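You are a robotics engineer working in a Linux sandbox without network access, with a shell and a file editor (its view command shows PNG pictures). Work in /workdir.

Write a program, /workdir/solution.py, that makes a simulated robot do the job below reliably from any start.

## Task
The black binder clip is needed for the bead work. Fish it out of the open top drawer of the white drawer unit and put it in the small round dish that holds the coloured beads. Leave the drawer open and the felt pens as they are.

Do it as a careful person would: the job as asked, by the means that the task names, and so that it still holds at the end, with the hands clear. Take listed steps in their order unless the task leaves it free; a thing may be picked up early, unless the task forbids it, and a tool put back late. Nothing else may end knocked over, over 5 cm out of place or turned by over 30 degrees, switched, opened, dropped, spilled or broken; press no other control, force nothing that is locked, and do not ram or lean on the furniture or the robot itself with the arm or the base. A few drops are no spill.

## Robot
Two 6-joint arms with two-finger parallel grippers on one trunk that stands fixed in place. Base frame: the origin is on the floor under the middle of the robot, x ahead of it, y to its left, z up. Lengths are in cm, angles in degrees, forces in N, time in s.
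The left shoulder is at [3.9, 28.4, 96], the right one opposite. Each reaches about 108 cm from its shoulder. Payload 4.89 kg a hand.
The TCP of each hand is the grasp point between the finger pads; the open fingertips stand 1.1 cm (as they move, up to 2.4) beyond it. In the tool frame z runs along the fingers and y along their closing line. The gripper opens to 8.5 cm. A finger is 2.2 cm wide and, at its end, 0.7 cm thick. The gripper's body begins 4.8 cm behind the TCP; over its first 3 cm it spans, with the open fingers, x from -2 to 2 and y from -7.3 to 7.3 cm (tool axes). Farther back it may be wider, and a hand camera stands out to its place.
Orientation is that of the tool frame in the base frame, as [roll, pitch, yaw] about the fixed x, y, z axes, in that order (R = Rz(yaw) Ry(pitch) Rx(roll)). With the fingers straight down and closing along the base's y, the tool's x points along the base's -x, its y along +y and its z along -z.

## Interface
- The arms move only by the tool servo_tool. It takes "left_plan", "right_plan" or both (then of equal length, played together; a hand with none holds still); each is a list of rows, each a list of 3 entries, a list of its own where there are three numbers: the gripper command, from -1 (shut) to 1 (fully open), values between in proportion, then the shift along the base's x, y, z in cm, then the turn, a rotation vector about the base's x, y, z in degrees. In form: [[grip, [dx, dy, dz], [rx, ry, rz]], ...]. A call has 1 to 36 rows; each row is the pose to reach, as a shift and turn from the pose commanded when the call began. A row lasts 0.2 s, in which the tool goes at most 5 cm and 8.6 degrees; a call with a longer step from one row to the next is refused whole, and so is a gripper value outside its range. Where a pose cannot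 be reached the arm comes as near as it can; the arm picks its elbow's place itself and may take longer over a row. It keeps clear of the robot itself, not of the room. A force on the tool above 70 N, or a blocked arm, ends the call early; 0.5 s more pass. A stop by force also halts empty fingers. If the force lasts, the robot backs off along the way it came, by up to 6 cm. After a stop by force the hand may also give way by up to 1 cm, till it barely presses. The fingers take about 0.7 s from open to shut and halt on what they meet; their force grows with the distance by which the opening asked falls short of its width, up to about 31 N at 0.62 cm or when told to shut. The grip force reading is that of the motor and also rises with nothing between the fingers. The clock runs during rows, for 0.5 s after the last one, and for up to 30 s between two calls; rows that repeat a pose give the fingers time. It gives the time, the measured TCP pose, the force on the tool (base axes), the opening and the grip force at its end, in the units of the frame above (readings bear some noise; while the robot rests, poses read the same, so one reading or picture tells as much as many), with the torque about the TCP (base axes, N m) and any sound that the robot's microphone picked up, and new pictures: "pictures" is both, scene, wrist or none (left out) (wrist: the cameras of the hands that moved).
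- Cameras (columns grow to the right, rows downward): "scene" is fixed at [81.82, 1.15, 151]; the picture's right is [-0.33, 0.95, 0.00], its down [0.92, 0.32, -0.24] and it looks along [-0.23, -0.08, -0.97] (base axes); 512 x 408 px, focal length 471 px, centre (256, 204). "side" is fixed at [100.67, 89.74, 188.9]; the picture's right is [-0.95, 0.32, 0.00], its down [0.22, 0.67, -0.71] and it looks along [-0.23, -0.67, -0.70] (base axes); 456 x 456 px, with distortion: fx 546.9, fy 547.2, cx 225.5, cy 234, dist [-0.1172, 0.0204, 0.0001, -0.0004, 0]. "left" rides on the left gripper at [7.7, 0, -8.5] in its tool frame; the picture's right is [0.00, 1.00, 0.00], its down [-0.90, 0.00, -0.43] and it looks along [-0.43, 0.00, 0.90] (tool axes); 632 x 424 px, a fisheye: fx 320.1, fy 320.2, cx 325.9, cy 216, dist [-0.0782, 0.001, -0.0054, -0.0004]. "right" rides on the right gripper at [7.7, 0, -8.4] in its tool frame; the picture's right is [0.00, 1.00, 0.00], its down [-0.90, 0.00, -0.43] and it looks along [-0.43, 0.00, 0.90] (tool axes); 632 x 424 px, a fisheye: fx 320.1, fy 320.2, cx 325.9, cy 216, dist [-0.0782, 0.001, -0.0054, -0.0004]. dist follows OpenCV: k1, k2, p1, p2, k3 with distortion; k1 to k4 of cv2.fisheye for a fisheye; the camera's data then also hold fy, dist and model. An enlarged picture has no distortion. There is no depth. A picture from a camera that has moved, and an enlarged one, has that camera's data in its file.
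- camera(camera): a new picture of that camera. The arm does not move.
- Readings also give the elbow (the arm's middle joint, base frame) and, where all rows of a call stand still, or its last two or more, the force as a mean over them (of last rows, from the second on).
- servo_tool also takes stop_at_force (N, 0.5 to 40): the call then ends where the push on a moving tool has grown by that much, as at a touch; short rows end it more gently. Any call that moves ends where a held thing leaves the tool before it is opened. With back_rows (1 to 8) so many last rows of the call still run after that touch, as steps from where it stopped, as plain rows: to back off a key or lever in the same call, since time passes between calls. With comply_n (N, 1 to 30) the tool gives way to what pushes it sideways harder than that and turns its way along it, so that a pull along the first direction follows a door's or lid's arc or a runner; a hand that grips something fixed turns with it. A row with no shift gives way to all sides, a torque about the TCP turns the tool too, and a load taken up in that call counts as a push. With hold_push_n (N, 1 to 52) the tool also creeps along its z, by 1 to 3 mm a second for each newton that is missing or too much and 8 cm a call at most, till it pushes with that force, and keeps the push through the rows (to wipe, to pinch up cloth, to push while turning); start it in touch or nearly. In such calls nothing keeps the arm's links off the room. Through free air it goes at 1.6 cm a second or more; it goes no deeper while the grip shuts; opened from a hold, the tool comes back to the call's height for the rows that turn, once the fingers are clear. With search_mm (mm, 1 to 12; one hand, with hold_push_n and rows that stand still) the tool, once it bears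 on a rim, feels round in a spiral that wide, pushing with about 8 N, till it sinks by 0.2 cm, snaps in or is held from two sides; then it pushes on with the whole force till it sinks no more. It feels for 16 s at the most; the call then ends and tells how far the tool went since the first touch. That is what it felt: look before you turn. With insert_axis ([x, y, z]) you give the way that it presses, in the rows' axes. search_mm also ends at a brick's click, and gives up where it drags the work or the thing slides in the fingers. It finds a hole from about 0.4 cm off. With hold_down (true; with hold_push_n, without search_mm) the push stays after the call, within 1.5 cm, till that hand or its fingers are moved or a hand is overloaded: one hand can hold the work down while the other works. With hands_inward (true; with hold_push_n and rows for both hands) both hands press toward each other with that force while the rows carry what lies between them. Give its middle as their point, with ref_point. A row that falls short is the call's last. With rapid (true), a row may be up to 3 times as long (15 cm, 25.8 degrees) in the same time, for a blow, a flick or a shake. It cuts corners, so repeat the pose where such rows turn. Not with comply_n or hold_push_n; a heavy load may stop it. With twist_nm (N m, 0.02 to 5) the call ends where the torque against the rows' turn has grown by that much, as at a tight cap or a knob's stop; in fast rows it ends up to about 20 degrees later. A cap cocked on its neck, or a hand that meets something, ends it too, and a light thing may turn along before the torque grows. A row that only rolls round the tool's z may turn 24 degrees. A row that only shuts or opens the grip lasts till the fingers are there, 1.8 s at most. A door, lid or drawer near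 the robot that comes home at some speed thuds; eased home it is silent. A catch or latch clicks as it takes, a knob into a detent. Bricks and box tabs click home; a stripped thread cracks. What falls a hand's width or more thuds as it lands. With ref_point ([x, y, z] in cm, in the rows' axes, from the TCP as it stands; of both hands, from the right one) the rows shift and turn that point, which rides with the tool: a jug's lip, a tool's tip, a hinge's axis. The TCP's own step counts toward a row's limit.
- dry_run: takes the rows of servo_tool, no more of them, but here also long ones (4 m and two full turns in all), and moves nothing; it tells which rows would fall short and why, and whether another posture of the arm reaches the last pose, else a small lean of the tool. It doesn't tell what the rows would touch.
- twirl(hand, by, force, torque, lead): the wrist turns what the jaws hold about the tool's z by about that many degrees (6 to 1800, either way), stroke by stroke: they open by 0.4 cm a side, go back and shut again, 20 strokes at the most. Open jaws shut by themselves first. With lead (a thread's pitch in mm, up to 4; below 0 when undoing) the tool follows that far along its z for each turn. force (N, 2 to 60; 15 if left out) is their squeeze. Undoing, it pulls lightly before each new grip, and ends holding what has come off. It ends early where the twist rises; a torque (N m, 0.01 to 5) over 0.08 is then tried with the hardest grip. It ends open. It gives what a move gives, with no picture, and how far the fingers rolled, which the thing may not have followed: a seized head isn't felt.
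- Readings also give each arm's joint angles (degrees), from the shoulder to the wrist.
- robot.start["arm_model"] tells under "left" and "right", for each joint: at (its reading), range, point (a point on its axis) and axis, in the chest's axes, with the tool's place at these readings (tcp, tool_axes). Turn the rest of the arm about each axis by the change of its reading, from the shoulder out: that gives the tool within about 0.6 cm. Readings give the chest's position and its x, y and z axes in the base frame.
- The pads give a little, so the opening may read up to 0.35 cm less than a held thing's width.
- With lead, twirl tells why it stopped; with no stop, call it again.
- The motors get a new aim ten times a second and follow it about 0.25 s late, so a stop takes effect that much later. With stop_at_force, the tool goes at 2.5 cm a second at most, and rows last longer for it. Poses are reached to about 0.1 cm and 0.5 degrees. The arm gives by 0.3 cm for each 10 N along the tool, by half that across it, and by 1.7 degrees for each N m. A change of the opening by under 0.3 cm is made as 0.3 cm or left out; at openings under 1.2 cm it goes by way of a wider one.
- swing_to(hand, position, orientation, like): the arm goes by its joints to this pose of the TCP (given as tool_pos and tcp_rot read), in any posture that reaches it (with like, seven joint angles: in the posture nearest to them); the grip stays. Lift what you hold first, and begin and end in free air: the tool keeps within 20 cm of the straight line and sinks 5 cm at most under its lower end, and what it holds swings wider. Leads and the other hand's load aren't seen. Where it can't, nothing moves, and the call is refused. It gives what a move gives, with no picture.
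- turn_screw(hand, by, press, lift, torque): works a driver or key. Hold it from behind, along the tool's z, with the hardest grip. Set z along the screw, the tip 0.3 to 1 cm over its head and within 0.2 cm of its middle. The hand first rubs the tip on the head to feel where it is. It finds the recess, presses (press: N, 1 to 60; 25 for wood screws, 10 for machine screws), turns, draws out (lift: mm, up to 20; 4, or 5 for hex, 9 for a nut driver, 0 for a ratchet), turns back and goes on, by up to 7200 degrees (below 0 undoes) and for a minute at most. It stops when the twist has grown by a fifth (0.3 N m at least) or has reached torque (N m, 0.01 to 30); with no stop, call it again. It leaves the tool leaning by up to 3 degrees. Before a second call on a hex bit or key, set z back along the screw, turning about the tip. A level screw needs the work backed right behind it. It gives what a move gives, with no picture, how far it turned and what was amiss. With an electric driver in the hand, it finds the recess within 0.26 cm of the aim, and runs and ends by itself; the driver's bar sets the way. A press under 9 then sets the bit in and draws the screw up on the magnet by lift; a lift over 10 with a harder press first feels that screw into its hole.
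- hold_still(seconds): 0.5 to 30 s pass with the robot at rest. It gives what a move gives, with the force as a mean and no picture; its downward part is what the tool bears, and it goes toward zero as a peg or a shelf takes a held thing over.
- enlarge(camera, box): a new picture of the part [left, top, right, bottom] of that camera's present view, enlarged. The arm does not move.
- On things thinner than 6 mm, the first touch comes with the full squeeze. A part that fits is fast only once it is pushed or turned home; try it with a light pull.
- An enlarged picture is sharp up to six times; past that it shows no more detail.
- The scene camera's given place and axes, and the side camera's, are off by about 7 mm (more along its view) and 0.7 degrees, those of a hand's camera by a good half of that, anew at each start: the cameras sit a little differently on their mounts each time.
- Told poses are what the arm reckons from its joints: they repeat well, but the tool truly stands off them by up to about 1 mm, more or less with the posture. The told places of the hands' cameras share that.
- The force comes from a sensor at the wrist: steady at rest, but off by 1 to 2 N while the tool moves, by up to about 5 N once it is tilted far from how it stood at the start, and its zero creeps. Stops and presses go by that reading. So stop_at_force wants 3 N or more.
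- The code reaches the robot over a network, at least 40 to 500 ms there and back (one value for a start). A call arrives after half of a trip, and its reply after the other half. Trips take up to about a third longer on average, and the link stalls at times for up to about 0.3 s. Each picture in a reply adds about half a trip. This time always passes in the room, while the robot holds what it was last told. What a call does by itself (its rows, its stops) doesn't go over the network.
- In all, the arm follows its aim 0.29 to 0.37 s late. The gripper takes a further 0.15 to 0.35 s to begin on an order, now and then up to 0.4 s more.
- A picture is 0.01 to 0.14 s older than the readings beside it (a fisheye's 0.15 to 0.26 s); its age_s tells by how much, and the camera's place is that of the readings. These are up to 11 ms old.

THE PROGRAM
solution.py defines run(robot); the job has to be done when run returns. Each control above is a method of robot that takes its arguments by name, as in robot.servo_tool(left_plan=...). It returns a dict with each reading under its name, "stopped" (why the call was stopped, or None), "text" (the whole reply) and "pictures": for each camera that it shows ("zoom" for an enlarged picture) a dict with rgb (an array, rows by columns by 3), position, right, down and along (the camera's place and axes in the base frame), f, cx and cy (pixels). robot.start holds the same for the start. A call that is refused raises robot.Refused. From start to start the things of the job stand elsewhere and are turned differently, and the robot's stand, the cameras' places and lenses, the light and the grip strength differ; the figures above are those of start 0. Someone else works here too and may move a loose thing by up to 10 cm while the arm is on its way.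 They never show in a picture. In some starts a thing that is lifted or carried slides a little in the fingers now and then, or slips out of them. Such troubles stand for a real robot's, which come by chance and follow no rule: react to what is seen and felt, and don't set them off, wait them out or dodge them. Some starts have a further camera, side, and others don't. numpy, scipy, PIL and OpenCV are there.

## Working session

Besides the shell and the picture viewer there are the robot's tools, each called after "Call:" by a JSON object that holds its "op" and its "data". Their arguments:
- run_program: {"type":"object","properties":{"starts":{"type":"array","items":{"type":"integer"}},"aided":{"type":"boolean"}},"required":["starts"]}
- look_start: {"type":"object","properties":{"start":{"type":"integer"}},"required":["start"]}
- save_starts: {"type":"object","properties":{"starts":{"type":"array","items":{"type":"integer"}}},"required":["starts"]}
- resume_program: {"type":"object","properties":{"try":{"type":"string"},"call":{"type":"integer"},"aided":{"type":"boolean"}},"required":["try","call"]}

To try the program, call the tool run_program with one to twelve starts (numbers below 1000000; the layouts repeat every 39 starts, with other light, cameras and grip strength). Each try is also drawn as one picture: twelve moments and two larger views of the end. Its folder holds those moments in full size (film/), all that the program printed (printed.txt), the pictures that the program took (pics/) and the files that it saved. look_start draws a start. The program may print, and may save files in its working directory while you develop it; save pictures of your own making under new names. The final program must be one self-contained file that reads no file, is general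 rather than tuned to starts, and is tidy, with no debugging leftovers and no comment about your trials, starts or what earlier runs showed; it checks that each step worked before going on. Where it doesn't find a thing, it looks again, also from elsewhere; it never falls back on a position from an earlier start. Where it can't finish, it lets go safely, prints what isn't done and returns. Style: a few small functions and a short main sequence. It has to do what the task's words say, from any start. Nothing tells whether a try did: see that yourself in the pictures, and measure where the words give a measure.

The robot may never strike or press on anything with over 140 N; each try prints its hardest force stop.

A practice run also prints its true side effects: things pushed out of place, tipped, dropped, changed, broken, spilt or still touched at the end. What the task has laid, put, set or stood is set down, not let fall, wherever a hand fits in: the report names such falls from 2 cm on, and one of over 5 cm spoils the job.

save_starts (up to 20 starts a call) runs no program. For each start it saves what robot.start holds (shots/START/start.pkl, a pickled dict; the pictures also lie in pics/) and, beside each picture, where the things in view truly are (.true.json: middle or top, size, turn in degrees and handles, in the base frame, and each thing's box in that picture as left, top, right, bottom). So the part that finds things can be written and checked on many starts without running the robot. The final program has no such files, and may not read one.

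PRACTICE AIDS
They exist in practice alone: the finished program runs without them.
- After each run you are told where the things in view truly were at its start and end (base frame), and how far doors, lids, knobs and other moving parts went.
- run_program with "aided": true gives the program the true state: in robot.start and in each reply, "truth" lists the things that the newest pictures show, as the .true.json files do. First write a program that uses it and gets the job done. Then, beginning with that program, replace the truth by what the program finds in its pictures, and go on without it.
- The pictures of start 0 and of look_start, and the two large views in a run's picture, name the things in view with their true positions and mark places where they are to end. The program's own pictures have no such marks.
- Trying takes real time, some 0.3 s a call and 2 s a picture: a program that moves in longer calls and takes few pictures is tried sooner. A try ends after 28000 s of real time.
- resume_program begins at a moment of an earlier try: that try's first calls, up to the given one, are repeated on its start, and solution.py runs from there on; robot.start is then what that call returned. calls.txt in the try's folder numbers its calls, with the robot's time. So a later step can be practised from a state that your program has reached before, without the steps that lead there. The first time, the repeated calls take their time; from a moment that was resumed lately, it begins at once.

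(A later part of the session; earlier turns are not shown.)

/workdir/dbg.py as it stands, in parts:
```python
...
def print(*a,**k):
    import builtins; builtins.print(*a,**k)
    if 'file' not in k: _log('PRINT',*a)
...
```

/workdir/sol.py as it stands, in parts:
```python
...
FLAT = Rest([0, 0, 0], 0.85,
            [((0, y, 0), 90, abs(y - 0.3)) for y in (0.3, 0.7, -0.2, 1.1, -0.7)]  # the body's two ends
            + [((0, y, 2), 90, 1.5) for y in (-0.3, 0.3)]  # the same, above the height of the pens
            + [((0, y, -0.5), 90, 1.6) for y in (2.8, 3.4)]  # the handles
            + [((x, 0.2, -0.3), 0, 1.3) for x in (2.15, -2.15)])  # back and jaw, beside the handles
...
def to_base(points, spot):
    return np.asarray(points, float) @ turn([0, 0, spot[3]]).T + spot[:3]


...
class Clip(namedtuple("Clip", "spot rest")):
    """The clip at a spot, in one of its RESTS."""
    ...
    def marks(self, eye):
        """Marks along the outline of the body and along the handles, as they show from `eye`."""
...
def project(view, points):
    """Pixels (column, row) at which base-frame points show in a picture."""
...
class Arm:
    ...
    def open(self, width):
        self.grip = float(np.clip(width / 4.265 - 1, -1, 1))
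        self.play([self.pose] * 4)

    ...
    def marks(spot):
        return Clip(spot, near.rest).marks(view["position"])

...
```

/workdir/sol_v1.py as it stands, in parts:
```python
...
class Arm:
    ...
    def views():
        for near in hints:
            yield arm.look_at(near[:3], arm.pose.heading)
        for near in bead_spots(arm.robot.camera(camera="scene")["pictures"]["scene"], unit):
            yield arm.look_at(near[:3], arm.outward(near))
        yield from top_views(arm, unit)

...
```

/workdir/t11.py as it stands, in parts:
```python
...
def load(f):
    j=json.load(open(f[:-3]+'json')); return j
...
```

View /workdir/m.png

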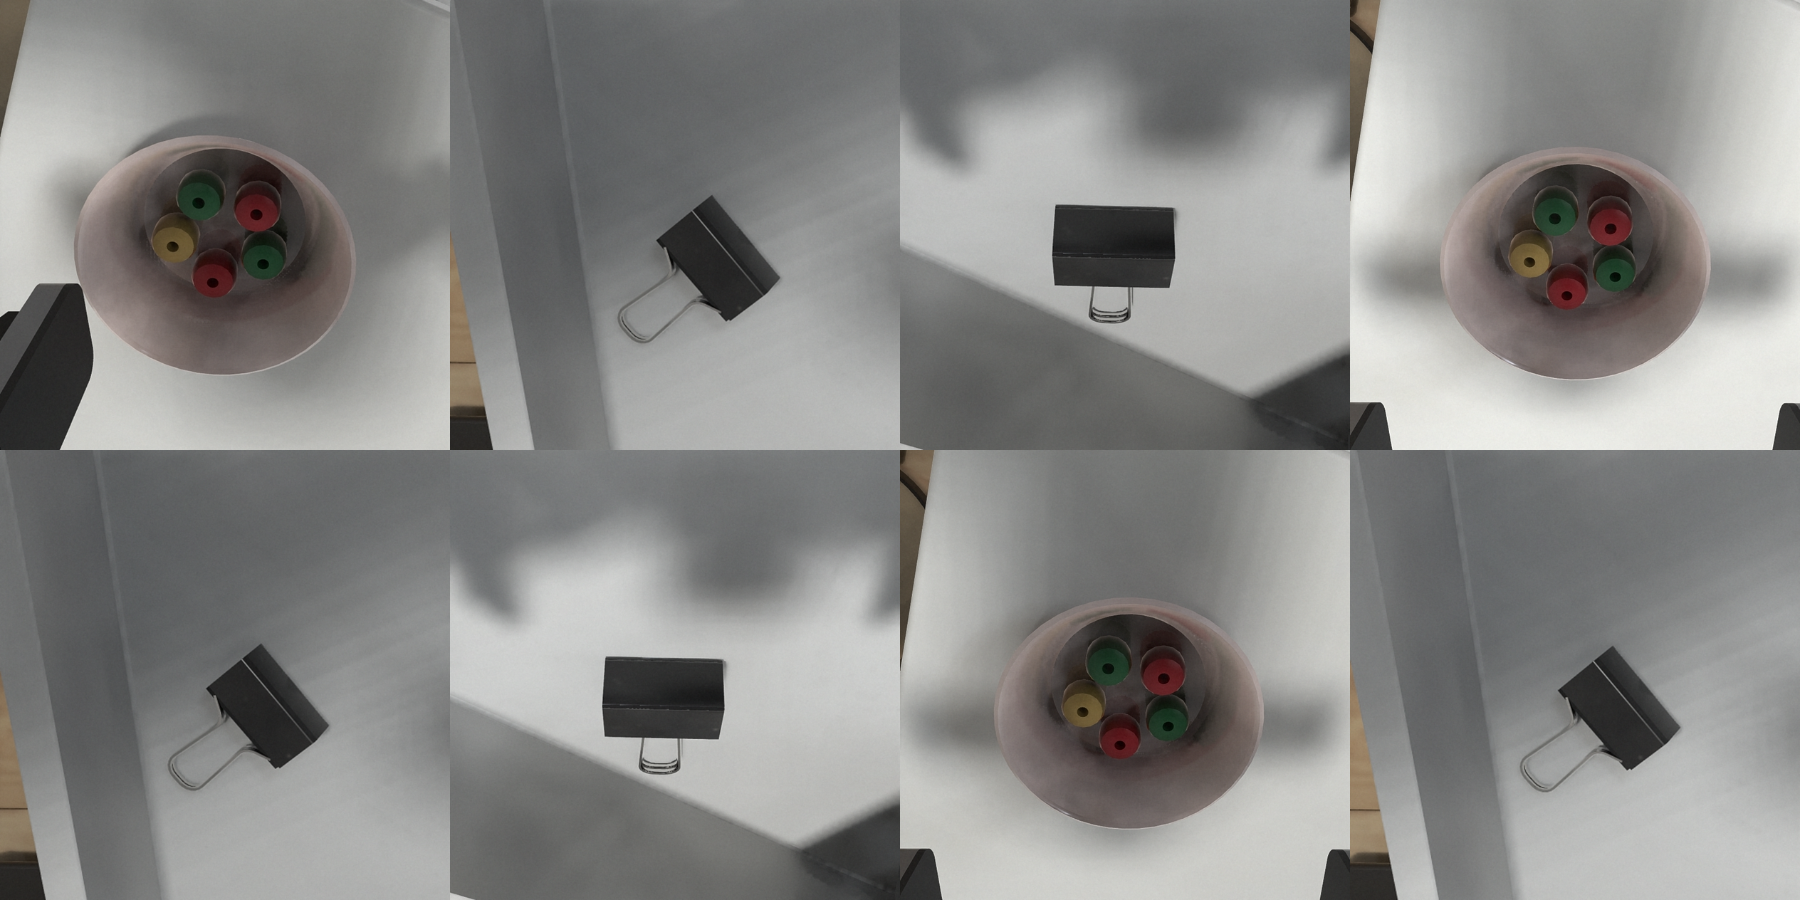

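Call:
{"op": "run_program", "data": {"starts": [434], "aided": true}}

```text
start 434: the program ran to its end; ended at 239 s after 154 calls; force stops 0; side effects: none; picture: runs/035_start434/film.png
truly, at the start (base frame, cm): binder clip middle [77.3, -8.3, 49.9], turned -143.0 degrees; bead dish top [94.5, -8.2, 60.4], turned 153.0 degrees; eraser middle [95.0, 44.0, 75.6], turned -60.0 degrees; pink felt pen middle [62.8, 10.3, 49.5], turned -168.0 degrees; orange felt pen middle [65.8, 10.3, 49.5], turned -168.0 degrees; purple felt pen middle [68.8, 10.3, 49.5], turned -168.0 degrees; teal felt pen middle [71.8, 10.3, 49.5], turned -168.0 degrees; pink felt pen cap middle [62.9, 5.5, 49.5], turned -170.0 degrees; brown felt pen middle [74.8, 10.3, 49.5], turned -168.0 degrees
truly, at the end (base frame, cm): binder clip middle [77.3, -8.3, 49.9], turned -143.0 degrees; bead dish top [94.5, -8.2, 60.4], turned 153.0 degrees; wooden bead middle [93.1, -7.5, 61.0], turned 153.0 degrees; top drawer unit drawer middle [75.8, 5.0, 50.3], slid to 30.0 (shut 0.0, open 45.5); teal felt pen cap middle [71.9, 5.5, 49.5], turned -170.0 degrees; wooden bead middle [93.4, -9.3, 61.0], turned 153.0 degrees; purple felt pen cap middle [68.9, 5.5, 49.5], turned -170.0 degrees; brown felt pen cap middle [74.9, 5.5, 49.5], turned -170.0 degrees; wooden bead middle [94.7, -6.7, 61.0], turned 153.0 degrees; orange felt pen cap middle [65.9, 5.5, 49.5], turned -170.0 degrees; bead dish middle [94.5, -8.2, 61.6], turned 153.0 degrees; pink felt pen cap middle [62.9, 5.5, 49.5], turned -170.0 degrees; wooden bead middle [95.2, -9.6, 61.0], turned 153.0 degrees; teal felt pen middle [71.8, 10.3, 49.5], turned -168.0 degrees; purple felt pen middle [68.8, 10.3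, 49.5], turned -168.0 degrees; wooden bead middle [96.0, -8.0, 61.0], turned 153.0 degrees
truly, parts that move: top drawer unit drawer slides from 0 (shut) to 455 (open) mm: 300 at the start, 300 to 300 on the way, 300 at the end; cover of the winter sticker book turns from 0 (shut) to 183 (open) degrees: -0 at the start, -0 to -0 on the way, -0 at the end
Setback: the clip is no longer where it was seen.
Setback: the clip is no longer where it was seen.
Setback: the clip is no longer where it was seen.
Setback: the clip is no longer where it was seen.
Setback: the clip is no longer where it was seen.
Setback: the clip is no longer where it was seen.
Setback: the clip is no longer where it was seen.
Setback: the clip is no longer where it was seen.
Setback: the clip is no longer where it was seen.
Setback: the clip is no longer where it was seen.
Not done: the clip was not seen to lie in the dish.
```

```bash
cd /workdir; cp sol_v9.py solution.py; grep -v "^   mv" runs/035_start434/dbg.txt | cut -c1-200 | sed -n 1,36p; cat > t35.py <<'EOF'
import pickle,sys,numpy as np,cv2
from sol import *
V=[it for it in pickle.load(open(sys.argv[1]+'/views.pkl','rb')) if it[0]=='fit_clip']
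ims=[]
for k in (0,3):
    name,v,a,r,T=V[k]; v=dict(v,rgb=v['rgb'].astype(np.float32)); im=np.nan_to_num(v['rgb']).astype(np.uint8).copy()
    c=T['binder clip']; true=np.r_[to_base([0,-1.72,0],np.array([*c['centre'],c['yaw']]))[:2],49,c['yaw']]
    for sp,col in ((true,(0,255,0)),(r[1][0],(255,0,0))):
        cl=Clip(sp,FLAT)
        for p in project(v,to_base(cl.marks(v['position'])[:,:3],sp)): cv2.circle(im,tuple(int(x) for x in p),1,col,-1)
    print(k,r[0],r[1][0],true,v['position'])
    ims.append(cv2.resize(im,(800,800)))
cv2.imwrite('m.png',np.hstack(ims)[...,::-1])
EOF
rm -f m.png; python t35.py runs/035_start434
```

```text
find_unit [85.29, 5.18, 0.0, -0.41] 8.1s
refine_unit [85.24, 5.43, 0.0, 0.34] 0.5s
bead_spots [[93.03, -5.8, 60.0, 0.0]] 0.0s
bead_spots [[94.03, -7.6, 60.0, 0.0]] 0.0s
fit_rim 0.7699999809265137 [94.38, -8.1, 60.0, 0.0] 0.0s
find_pens [[-22.0, 0.0, 91.0], [-19.0, 0.0, 91.0], [-16.0, 1.0, 90.0], [-14.0, 0.0, 90.0], [-11.0, 0.0, 90.0]] 0.1s
dark_spots [[76.21, -6.63, 49.0, 0.0], [89.26, -9.48, 49.0, 0.0], [89.11, -6.48, 49.0, 0.0]] 0.0s
fit_clip 0.8199999928474426 [0,0,0] [76.21, -6.68, 49.0, -142.0] | true [76.26, -6.93, 49.9] -143.0 0 0.1s
fit_clip 0.5 [96,0,0] [76.61, -7.13, 49.0, -144.0] | true [76.26, -6.93, 49.9] -143.0 0 0.1s
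fit_clip 0.33000001311302185 [0,90,0] [76.51, -6.18, 49.0, -151.0] | true [76.26, -6.93, 49.9] -143.0 0 0.1s
plan_grasp [75.83, -6.2, 51.73] h -52 p -26 r 0 w 3.2 op 4.4 gap 1.65 c 1.01 3.6s
fit_clip 0.6000000238418579 [0,0,0] [76.76, -7.63, 49.0, -143.0] | true [76.26, -6.93, 49.9] -143.0 0 0.0s
PRINT Setback: the clip is no longer where it was seen.
fit_rim 0.8500000238418579 [94.43, -8.2, 60.0, 0.0] 0.0s
find_pens [[-22.0, 0.0, 91.0], [-19.0, 1.0, 91.0], [-17.0, 0.0, 91.0], [-14.0, 0.0, 90.0], [-11.0, 0.0, 92.0]] 0.1s
dark_spots [[76.22, -6.63, 49.0, 0.0], [88.82, -9.78, 49.0, 0.0], [89.12, -6.78, 49.0, 0.0]] 0.0s
fit_clip 0.8199999928474426 [0,0,0] [76.22, -6.73, 49.0, -142.0] | true [76.26, -6.93, 49.9] -143.0 0 0.1s
fit_clip 0.5099999904632568 [96,0,0] [76.57, -7.13, 49.0, -145.0] | true [76.26, -6.93, 49.9] -143.0 0 0.1s
fit_clip 0.33000001311302185 [0,90,0] [76.62, -6.28, 49.0, -152.0] | true [76.26, -6.93, 49.9] -143.0 0 0.1s
plan_grasp [75.84, -6.25, 51.73] h -52 p -26 r 0 w 3.2 op 4.4 gap 1.6 c 1.01 3.5s
fit_clip 0.6000000238418579 [0,0,0] [76.72, -7.63, 49.0, -143.0] | true [76.26, -6.93, 49.9] -143.0 0 0.1s
PRINT Setback: the clip is no longer where it was seen.
fit_rim 0.8500000238418579 [94.48, -8.15, 60.0, 0.0] 0.0s
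find_pens [[-22.0, 0.0, 91.0], [-19.0, 0.0, 91.0], [-17.0, 1.0, 91.0], [-14.0, 0.0, 91.0], [-11.0, 0.0, 91.0]] 0.1s
dark_spots [[76.51, -6.63, 49.0, 0.0], [89.26, -9.63, 49.0, 0.0], [89.26, -6.63, 49.0, 0.0]] 0.0s
fit_clip 0.8199999928474426 [0,0,0] [76.21, -6.73, 49.0, -142.0] | true [76.26, -6.93, 49.9] -143.0 0 0.2s
fit_clip 0.5099999904632568 [96,0,0] [76.56, -7.13, 49.0, -145.0] | true [76.26, -6.93, 49.9] -143.0 0 0.1s
fit_clip 0.3100000023841858 [0,90,0] [76.61, -6.28, 49.0, -153.0] | true [76.26, -6.93, 49.9] -143.0 0 0.2s
plan_grasp [75.83, -6.25, 51.73] h -52 p -26 r 0 w 3.2 op 4.4 gap 1.6 c 1.01 4.5s
fit_clip 0.6000000238418579 [0,0,0] [76.81, -7.63, 49.0, -143.0] | true [76.26, -6.93, 49.9] -143.0 0 0.1s
PRINT Setback: the clip is no longer where it was seen.
fit_rim 0.8399999737739563 [94.48, -8.15, 60.0, 0.0] 0.0s
find_pens [[-22.0, 1.0, 91.0], [-19.0, 0.0, 91.0], [-17.0, 1.0, 90.0], [-14.0, 0.0, 90.0], [-11.0, 0.0, 91.0]] 0.1s
dark_spots [[76.51, -6.63, 49.0, 0.0], [89.41, -9.48, 49.0, 0.0], [89.26, -6.48, 49.0, 0.0]] 0.0s
fit_clip 0.8199999928474426 [0,0,0] [76.26, -6.73, 49.0, -142.0] | true [76.26, -6.93, 49.9] -143.0 0 0.2s
fit_clip 0.5 [96,0,0] [76.56, -7.13, 49.0, -143.0] | true [76.26, -6.93, 49.9] -143.0 0 0.2s
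0 0.8227963 [  76.20825846   -6.68195058   49.         -142.        ] [  76.26487816   -6.92634692   49.         -143.        ] [67.67267592  2.12168569 85.29020837]
3 0.59981877 [  76.75825846   -7.63195058   49.         -143.        ] [  76.26487816   -6.92634692   49.         -143.        ] [67.26908027  4.36466585 62.23288989]
```

View /workdir/m.png

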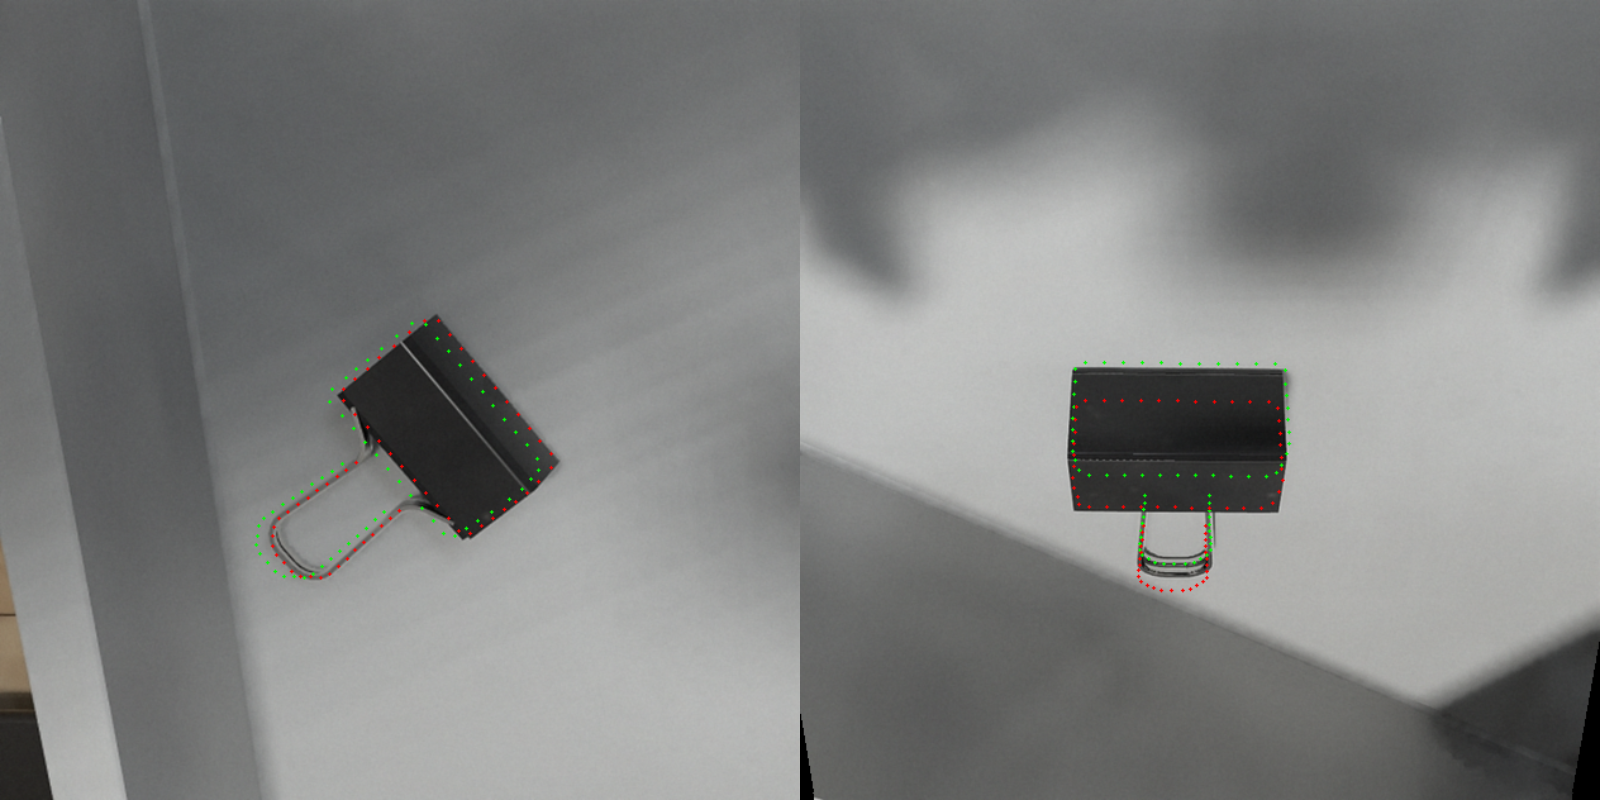

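```bash
cd /workdir; ls; wc -l sol.py; cmp sol.py sol_v9.py; cmp sol.py solution.py; sed -n 1,340p sol.py
```

```text
E.npy
cal.pkl
dbg.py
dish.pkl
dist.py
ed.py
edlib.py
exp_drag.py
explore.py
geo.py
grid.py
hard.txt
layin.pkl
lean.pkl
lg.py
m.png
m1.png
m2.png
m3.png
mont.py
mot.py
o_fell.txt
o_fell2.txt
o_fell3.txt
o_moved.txt
o_moved3.txt
o_start.txt
o_wall3.txt
per.py
pics
res.py
runs
shots
sol.py
sol_v1.py
sol_v2.py
sol_v3.py
sol_v4.py
sol_v5.py
sol_v6.py
sol_v7.py
sol_v8.py
sol_v9.py
solution.py
start0
stress.py
stress2.py
stress3.py
stress4.py
stress5.py
t1.py
t10.py
t11.py
t12.py
t13.py
t14.py
t15.py
t16.py
t17.py
t18.py
t19.py
t2.py
t20.py
t21.py
t22.py
t23.py
t24.py
t25.py
t26.py
t27.py
t28.py
t29.py
t3.py
t30.py
t31.py
t32.py
t33.py
t34.py
t35.py
t4.py
t5.py
t6.py
t7.py
t8.py
t9.py
tab.py
units_raw.json
986 sol.py
"""Take the binder clip out of the open drawer and lay it in the bead dish.

Lengths are in cm, angles in degrees. A `spot` is [x, y, z, yaw]: where a thing stands.
Things are found by fitting their edges to plan views made from the pictures.
"""
from collections import namedtuple
from functools import lru_cache
from itertools import product

import cv2
import numpy as np
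from scipy.spatial.transform import Rotation

# Drawer unit, from the floor under the middle of its top's front edge; x points into it.
FLOOR, TOP = 49.0, 60.0
DRAWER_AREA, TOP_AREA = (-26.9, 6, -16.6, 16.6), (0, 56, -21, 21)
TOP_BOX = (0, 56, -21, 21, 57.7, TOP)
FRONT_BOXES = [(-28, -26.9, -17.8, 17.8, 48, 54.9), (-30, -28.1, -21, 21, 44, 57.5)]
SIDE_BOXES = [(-28, 20, -17.8, -16.6, 48, 54.9), (-28, 20, 16.6, 17.8, 48, 54.9)]
ROOM_BOXES = [(-40, 100, 29, 100, 0, 76), (-100, 100, -100, -64, 0, 200)]  # desk and wall
PEN_BOX = (-2.6, 11.8, -0.6, 0.6, -1, 0.6)  # low, so that the fingertips may pass close over the pens
DISH_BOX = (-4.2, 4.2, -4.2, 4.2, 0, 3.1)
RIM_RADIUS, RIM_HEIGHT, BEAD_HEIGHT = 4.12, 3.1, 1.6

# The clip, from the middle of its wedge-shaped body; x runs across its width, y along its handles.
PROFILE = [(1.2, -0.28), (0.73, -0.03), (0.26, 0.22), (-0.21, 0.47), (-0.68, 0.72), (-0.74, 0.2), (-0.8, -0.3),
           (-0.87, -0.82), (-0.2, -0.66), (0.5, -0.5)]
BODY = np.array([(x, y, z) for x in np.linspace(-1.6, 1.6, 9) for y, z in PROFILE])
HANDLES = np.array([(x * side, y, -0.12 - 0.125 * y) for side in (1, -1)
                    for x, y in [(0.53, 1.7), (0.65, 3.85), (0.3, 4.28)][::side]])
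# The ways it can rest: its tilt, the height of that middle, its holds. A hold is (aim point, heading, drawback).
Rest = namedtuple("Rest", "tilt height holds")
FLAT = Rest([0, 0, 0], 0.85,
            [((0, y, 0), 90, abs(y - 0.3)) for y in (0.3, 0.7, -0.2, 1.1, -0.7)]  # the body's two ends
            + [((0, y, 2), 90, 1.5) for y in (-0.3, 0.3)]  # the same, above the height of the pens
            + [((0, y, -0.5), 90, 1.6) for y in (2.8, 3.4)]  # the handles
            + [((x, 0.2, -0.3), 0, 1.3) for x in (2.15, -2.15)])  # back and jaw, beside the handles
ON_BACK = Rest([96, 0, 0], 0.78, [((0, 0.3, z), 90, abs(z)) for z in (0, 0.6, -0.6)] + [((0, 3.6, -0.5), 90, 1)])
ON_END = Rest([0, 90, 0], 1.6, [((-0.5, 1.7, -0.3), 0, 0)])
RESTS = FLAT, ON_BACK, ON_END
MIDDLE = (0, 1.7, -0.3)

CAMERA = np.array([7.7, 0, -8.6])  # in the tool frame
STANDS = [(-10, -3, 76, 0), (-15, 0, 76, 0), (-15, 0, 70, 40), (-10, 7, 76, 15), (-18, -9, 76, 15)]  # x, y, z, lean
TOP_SIGHTS = [(8, -9, TOP), (8, 9, TOP), (25, -9, TOP), (22, 9, TOP)]
TRAVEL_Z = 68.5
MARGIN = 0.55
WIDE_OPEN = 8.53
ROUNDS = 10


class Setback(Exception):
    """A step did not work; the job goes on from a fresh look."""


class Site:
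    """What is known of the work place."""

    def __init__(self, unit):
        self.unit, self.dish, self.dish_tones, self.pens = unit, None, [], []
        self.pulled = 0.0  # how much further out the drawer stands than at first

    def note_pens(self, seen):
        """Keep the pens just seen, and those known before that may be hidden now."""
        self.pens = seen + [pen for pen in self.pens if all(np.hypot(*(pen - new)[:2]) > 2 for new in seen)]

    def note_slide(self, shift):
        """Allow for the drawer having been slid, with the pens in it."""
        self.pulled -= shift[:2] @ towards(self.unit[3])
        self.pens = [pen + [*shift[:2], 0, 0] for pen in self.pens]

    def boxes(self, without=()):
        """All that the hand must keep off, as (spot, box)."""
        drawer = np.r_[to_base([-self.pulled, 0, 0], self.unit), self.unit[3]]
        boxes = ([(self.unit, box) for box in ROOM_BOXES + [TOP_BOX]] + [(self.dish, DISH_BOX)]
                 + [(drawer, box) for box in FRONT_BOXES + SIDE_BOXES] + [(pen, PEN_BOX) for pen in self.pens])
        return [(spot, box) for spot, box in boxes if box not in without]

    def floor_in_sight(self, view):
        """The part of the drawer's floor that the unit's top does not hide from a camera."""
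        x, _, z = to_local(view["position"], self.unit)
        return DRAWER_AREA[0] - self.pulled, min(-x * (57.7 - FLOOR) / (z - 57.7), 15), *DRAWER_AREA[2:]


# ---------------------------------------------------------------- geometry

def turn(vector):
    return cv2.Rodrigues(np.radians(np.array(vector, float)))[0]


def to_base(points, spot):
    return np.asarray(points, float) @ turn([0, 0, spot[3]]).T + spot[:3]


def to_local(points, spot):
    return (np.asarray(points, float) - spot[:3]) @ turn([0, 0, spot[3]])


def bearing(vector):
    return np.degrees(np.arctan2(vector[1], vector[0]))


def towards(angle):
    return np.array([np.cos(np.radians(angle)), np.sin(np.radians(angle))])


def wrap(angle):
    return (angle + 180) % 360 - 180


def trace(corners, gap):
    """Points along a chain of corners, about `gap` apart."""
    corners = np.array(corners, float)
    return np.vstack([np.linspace(a, b, int(np.linalg.norm(b - a) / gap) + 2)[:-1]
                      for a, b in zip(corners, corners[1:])] + [corners[-1:]])


def distance(points, boxes):
    """Distance of each point from the nearest (spot, box); negative inside."""
    spots, limits = (np.array(column, float) for column in zip(*boxes))
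    x, y, z = np.moveaxis(np.asarray(points)[..., None, :] - spots[:, :3], -1, 0)
    cos, sin = towards(spots[:, 3])
    out = np.array([np.maximum(low - value, value - high) for value, low, high in
                    zip((cos * x + sin * y, cos * y - sin * x, z), limits.T[::2], limits.T[1::2])])
    return (np.linalg.norm(np.maximum(out, 0), axis=0) + np.minimum(out.max(0), 0)).min(-1, initial=99)


class Pose(namedtuple("Pose", "pos heading lean")):
    """Tool pose: fingers down, turned by `heading`, the wrist tipped along the vector `lean`."""

    @property
    def axes(self):
        tip = turn([-self.lean[1], self.lean[0], 0])
        return tip @ turn([0, 0, self.heading]) @ np.diag([-1.0, 1, -1])

    def moved(self, shift):
        return self._replace(pos=self.pos + shift)

    def back(self, length):
        return self.moved(-length * self.axes[:, 2])

    def way_to(self, goal, count):
        return [Pose(*(a + (b - a) * (i + 1) / count for a, b in zip(self, goal))) for i in range(count)]

    def clear(self):
        """This pose drawn back along the fingers to the travelling height."""
        return self.back(min(0, self.pos[2] - TRAVEL_Z) / self.axes[2, 2])


# ---------------------------------------------------------------- shapes

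def fingertip(opening):
    """How far the fingertips stand beyond the TCP."""
    return np.sqrt(5.75 ** 2 - (opening / 2 - 0.57) ** 2) - 3.3


def finger_shape(opening):
    """Points on the outline of one finger, in the tool frame."""
    h, t = opening / 2, fingertip(opening)
    outer = trace([(1.1, h, t), (1.1, h + 0.8, t), (1.1, h + 0.9, t - 1.5), (1.4, h + 3.1, t - 4.8),
                   (1.4, 6.9, -7), (1.4, 6.7, -9.5)], 0.7)
    inner = trace([(1.1, h, t - 1.5), (2, h + 1.3, t - 4), (2, h, t - 4.5), (2, 2, -7)], 1.0)
    return np.vstack([outer, inner, outer * [-1, 1, 1], inner * [-1, 1, 1]])


@lru_cache
def hand_shape(opening):
    """Balls (x, y, z, radius) in the tool frame that cover fingers, body and camera."""
    fingers = np.vstack([finger_shape(opening) * [1, side, 1] for side in (1, -1)])
    body = [(0, 0, z, 4.2) for z in (-10.3, -13, -16, -19, -22)] + [(5, 0, -12.5, 2.5)]
    camera = [(8.2 + x, y, -9.6 + x / 2, 1.9) for x in (-1.2, 1.2) for y in (-1.2, 1.2)]
    return np.vstack([np.c_[fingers, np.zeros(len(fingers))], body, camera])


class Clip(namedtuple("Clip", "spot rest")):
    """The clip at a spot, in one of its RESTS."""

    def placed(self, points):
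        """Points of the clip's own frame in the base frame."""
        return to_base(np.asarray(points, float) @ turn(self.rest.tilt).T + [0, 0, self.rest.height], self.spot)

    def marks(self, eye):
        """Marks along the outline of the body and along the handles, as they show from `eye`."""
        def flat(points):
            rays = self.placed(points) - eye
            return to_local(eye + rays * (self.spot[2] + 1 - eye[2]) / rays[:, 2:], self.spot)[:, :2]

        outline, wire = cv2.convexHull(np.float32(flat(BODY)))[:, 0], flat(trace(HANDLES, 0.25))
        chains = np.vstack([outline, outline[:1]]), wire
        return edge_marks([(1, a, b) for chain in chains for a, b in zip(chain, chain[1:])], 0.28)


def edge_marks(lines, gap):
    """Marks (x, y, z, direction) along level lines given as (z, start, end)."""
    marks = []
    for z, a, b in lines:
        count = max(1, round(np.linalg.norm(np.subtract(b, a)) / gap))
        points = a + np.outer((np.arange(count) + 0.5) / count, np.subtract(b, a))
        marks.append(np.c_[points, np.tile([z, bearing(np.subtract(b, a))], (count, 1))])
    return np.vstack(marks)


def mirrored(marks, axis):
    flip = [-1, 1, 1, -1] if axis == "x" else [1, -1, 1, -1]
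    return np.vstack([marks, marks * flip])


def finger_marks():
    """Edges of the open finger pads as the hand camera sees them, in the tool frame."""
    face, tip = 4.265, 1.1
    lines = [(tip, (-0.5, face), (0.5, face))] + 2 * [(tip, (0.77, face + 0.15), (0.77, face + 0.6))]
    rails = [(z, (x, face)) for z in (0.3, -1.1, -2.4) for x in (1.1, -1.1)] + [(0.3, (1.1, face + 0.75))]
    for z, point in rails:
        along = 0.15 * towards(bearing(point - CAMERA[:2]))
        lines.append((z, point - along, point + along))
    return mirrored(edge_marks(lines, 0.25), "y")


CLIP = np.vstack([BODY, trace(HANDLES, 0.4)])
UNIT_MARKS = mirrored(edge_marks([
    (TOP, (0, 1), (0, 20)), (TOP, (1, 21), (25, 21)),
    (57.4, (-30, 1), (-30, 20)), (57.4, (-28.1, 1), (-28.1, 20)),
    (54.8, (-27, 17.8), (-2, 17.8)), (54.8, (-26, 16.6), (-2, 16.6))], 2.0), "y")
PEN_MARKS = mirrored(edge_marks([(0.5, (3, 0.47), (11, 0.47))], 0.5), "y")
RIM_MARKS = np.array([(*RIM_RADIUS * towards(a), RIM_HEIGHT, a + 90) for a in range(0, 360, 5)])


# ---------------------------------------------------------------- seeing

def project(view, points):
    """Pixels (column, row) at which base-frame points show in a picture."""
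    rel = np.asarray(points, float) - view["position"]
    x, y, z = (rel @ view[axis] for axis in ("right", "down", "along"))
    radius = np.hypot(x, y) + 1e-9
    if view.get("model") == "fisheye":
        angle = np.arctan2(radius, z)
        bent = angle * np.polyval([*view["dist"][::-1], 1], angle ** 2)
    else:
        bent = radius / np.maximum(z, 1e-3)
        if "dist" in view:
            bent = bent * np.polyval([*view["dist"][1::-1], 1], np.minimum(bent, 1) ** 2)
    return np.stack([view["cx"] + view["f"] * x / radius * bent,
                     view["cy"] + view.get("fy", view["f"]) * y / radius * bent], -1)


def plan_view(view, middle, half, step):
    """The picture laid on the level plane through `middle`, and the point of each cell."""
    ticks = np.arange(-round(half / step), round(half / step) + 1) * step
    points = np.stack(np.meshgrid(ticks, ticks, [0], indexing="ij"), -1)[:, :, 0] + middle[:3]
    pixels = project(view, points).astype(np.float32)
    rgb = view["rgb"].astype(np.float32)
    spacing = np.linalg.norm(np.diff(pixels[len(ticks) // 2], axis=0), axis=1)[len(ticks) // 2]
    if spacing > 1.5:
        rgb = cv2.GaussianBlur(rgb, (0, 0), min(0.4 * spacing, 5))
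    return cv2.remap(rgb, pixels, None, cv2.INTER_LINEAR, borderValue=(np.nan,) * 3), points


def edge_field(image, faint):
    """Edge direction of each cell as a complex number of double angle; size 1 on a clear edge."""
    gx, gy = np.gradient(cv2.GaussianBlur(np.log(image + 20), (0, 0), 0.9), axis=(0, 1))
    xx, yy, xy = (cv2.GaussianBlur(m.mean(2), (0, 0), 0.6) for m in (gx * gx, gy * gy, gx * gy))
    return np.nan_to_num(-(xx - yy + 2j * xy) * np.nan_to_num(1 / (xx + yy + faint ** 2))).astype(np.complex64)


def fit(view, marks, near, reach, step, turns=(0,), faint=0.03):
    """(score, spot) where the marks lie best on edges, within `reach` and `turns` of spot `near`.

    Marks that depend on the thing's spot are given as a function of it.
    """
    spots = [near + [0, 0, 0, angle] for angle in turns]
    sets = [marks(spot) if callable(marks) else marks for spot in spots]
    half = reach + max(np.hypot(*one[:, :2].T).max() for one in sets) + 2 * step
    fields = {z: edge_field(plan_view(view, near[:3] + [0, 0, z], half, step)[0], faint)
              for z in set(sets[0][:, 2])}
    n, middle, found = int(reach / step), round(half / step), []
    for spot, one in zip(spots, sets):
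        cells = np.round(one[:, :3] @ turn([0, 0, spot[3]]).T / step).astype(int) + middle - n
        phases = np.exp(-2j * np.radians(one[:, 3] + spot[3])).astype(np.complex64)
        score = sum((fields[z][i:i + 2 * n + 1, j:j + 2 * n + 1] * phase).real
                    for (i, j, _), z, phase in zip(cells, one[:, 2], phases)) / len(one)
        i, j = np.unravel_index(score.argmax(), score.shape)
        found.append((score[i, j], spot + [(i - n) * step, (j - n) * step, 0, 0]))
    return best(found)


def best(found):
    return max(found, key=lambda item: item[0], default=(0, None))


def within(points, unit, area):
    local = to_local(points, unit)[..., :2]
    return ((local > area[::2]) & (local < area[1::2])).all(-1)


def area_view(view, unit, area, z, step):
    """Plan view of an area of the unit, with its points and the cells that belong to it."""
    middle = to_base([np.mean(area[:2]), np.mean(area[2:]), z], unit)
    image, points = plan_view(view, middle, np.hypot(area[1] - area[0], area[3] - area[2]) / 2, step)
    return np.nan_to_num(image), points, within(points, unit, area) & np.isfinite(image[..., 0])


def darkness(grey, span):
    """How much darker each cell is than its surroundings, for spots up to `span` cells wide."""
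    return cv2.morphologyEx(np.log(grey + 10), cv2.MORPH_BLACKHAT, np.ones((span, span), np.uint8))


def peaks(values, points, least, apart, count):
    """The points of the highest separate hills of `values`."""
    values, found = values.copy(), []
    while len(found) < count and values.max() > least:
        found.append(points[np.unravel_index(values.argmax(), values.shape)])
        values[np.linalg.norm(points - found[-1], axis=-1) < apart] = 0
    return found


def dark_spots(view, unit, area, level):
    """Places in an area that are dark and wide enough to be the clip's body."""
    image, points, inside = area_view(view, unit, area, level + 1.3, 0.15)
    disc = cv2.getStructuringElement(cv2.MORPH_ELLIPSE, (11, 11))
    dark = cv2.morphologyEx(darkness(image.max(2), 35) * inside, cv2.MORPH_OPEN, disc)
    return [np.array([*p[:2], level, 0]) for p in peaks(cv2.blur(dark, (9, 9)), points, 0.25, 3, 3)]


def bead_spots(view, unit):
    """Places on the unit's top where red and green lie close together."""
    image, points, inside = area_view(view, unit, TOP_AREA, TOP + BEAD_HEIGHT, 0.2)
    red, green, blue = np.moveaxis(np.log(image + 10), 2, 0)
    reds, greens = (cv2.GaussianBlur(np.float32(mask & inside), (0, 0), 7) for mask in (
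        red - np.maximum(green, blue) > 0.45, (green - red > 0.2) & (green - blue > 0.05)))
    return [np.array([*p[:2], TOP, 0]) for p in peaks(np.sqrt(reds * greens), points, 0.02, 6, 2)]


def inner_tones(view, dish):
    """Plan view of the inside of the dish, in tones that do not depend on the light."""
    image, points = plan_view(view, dish[:3] + [0, 0, BEAD_HEIGHT], RIM_RADIUS, 0.1)
    inside = np.linalg.norm(points[..., :2] - dish[:2], axis=-1) < 3.3
    tones = np.log(cv2.GaussianBlur(np.nan_to_num(image), (0, 0), 1) + 10)
    return np.float32((tones - np.percentile(tones[inside], 80, axis=0)) * inside[..., None])
```

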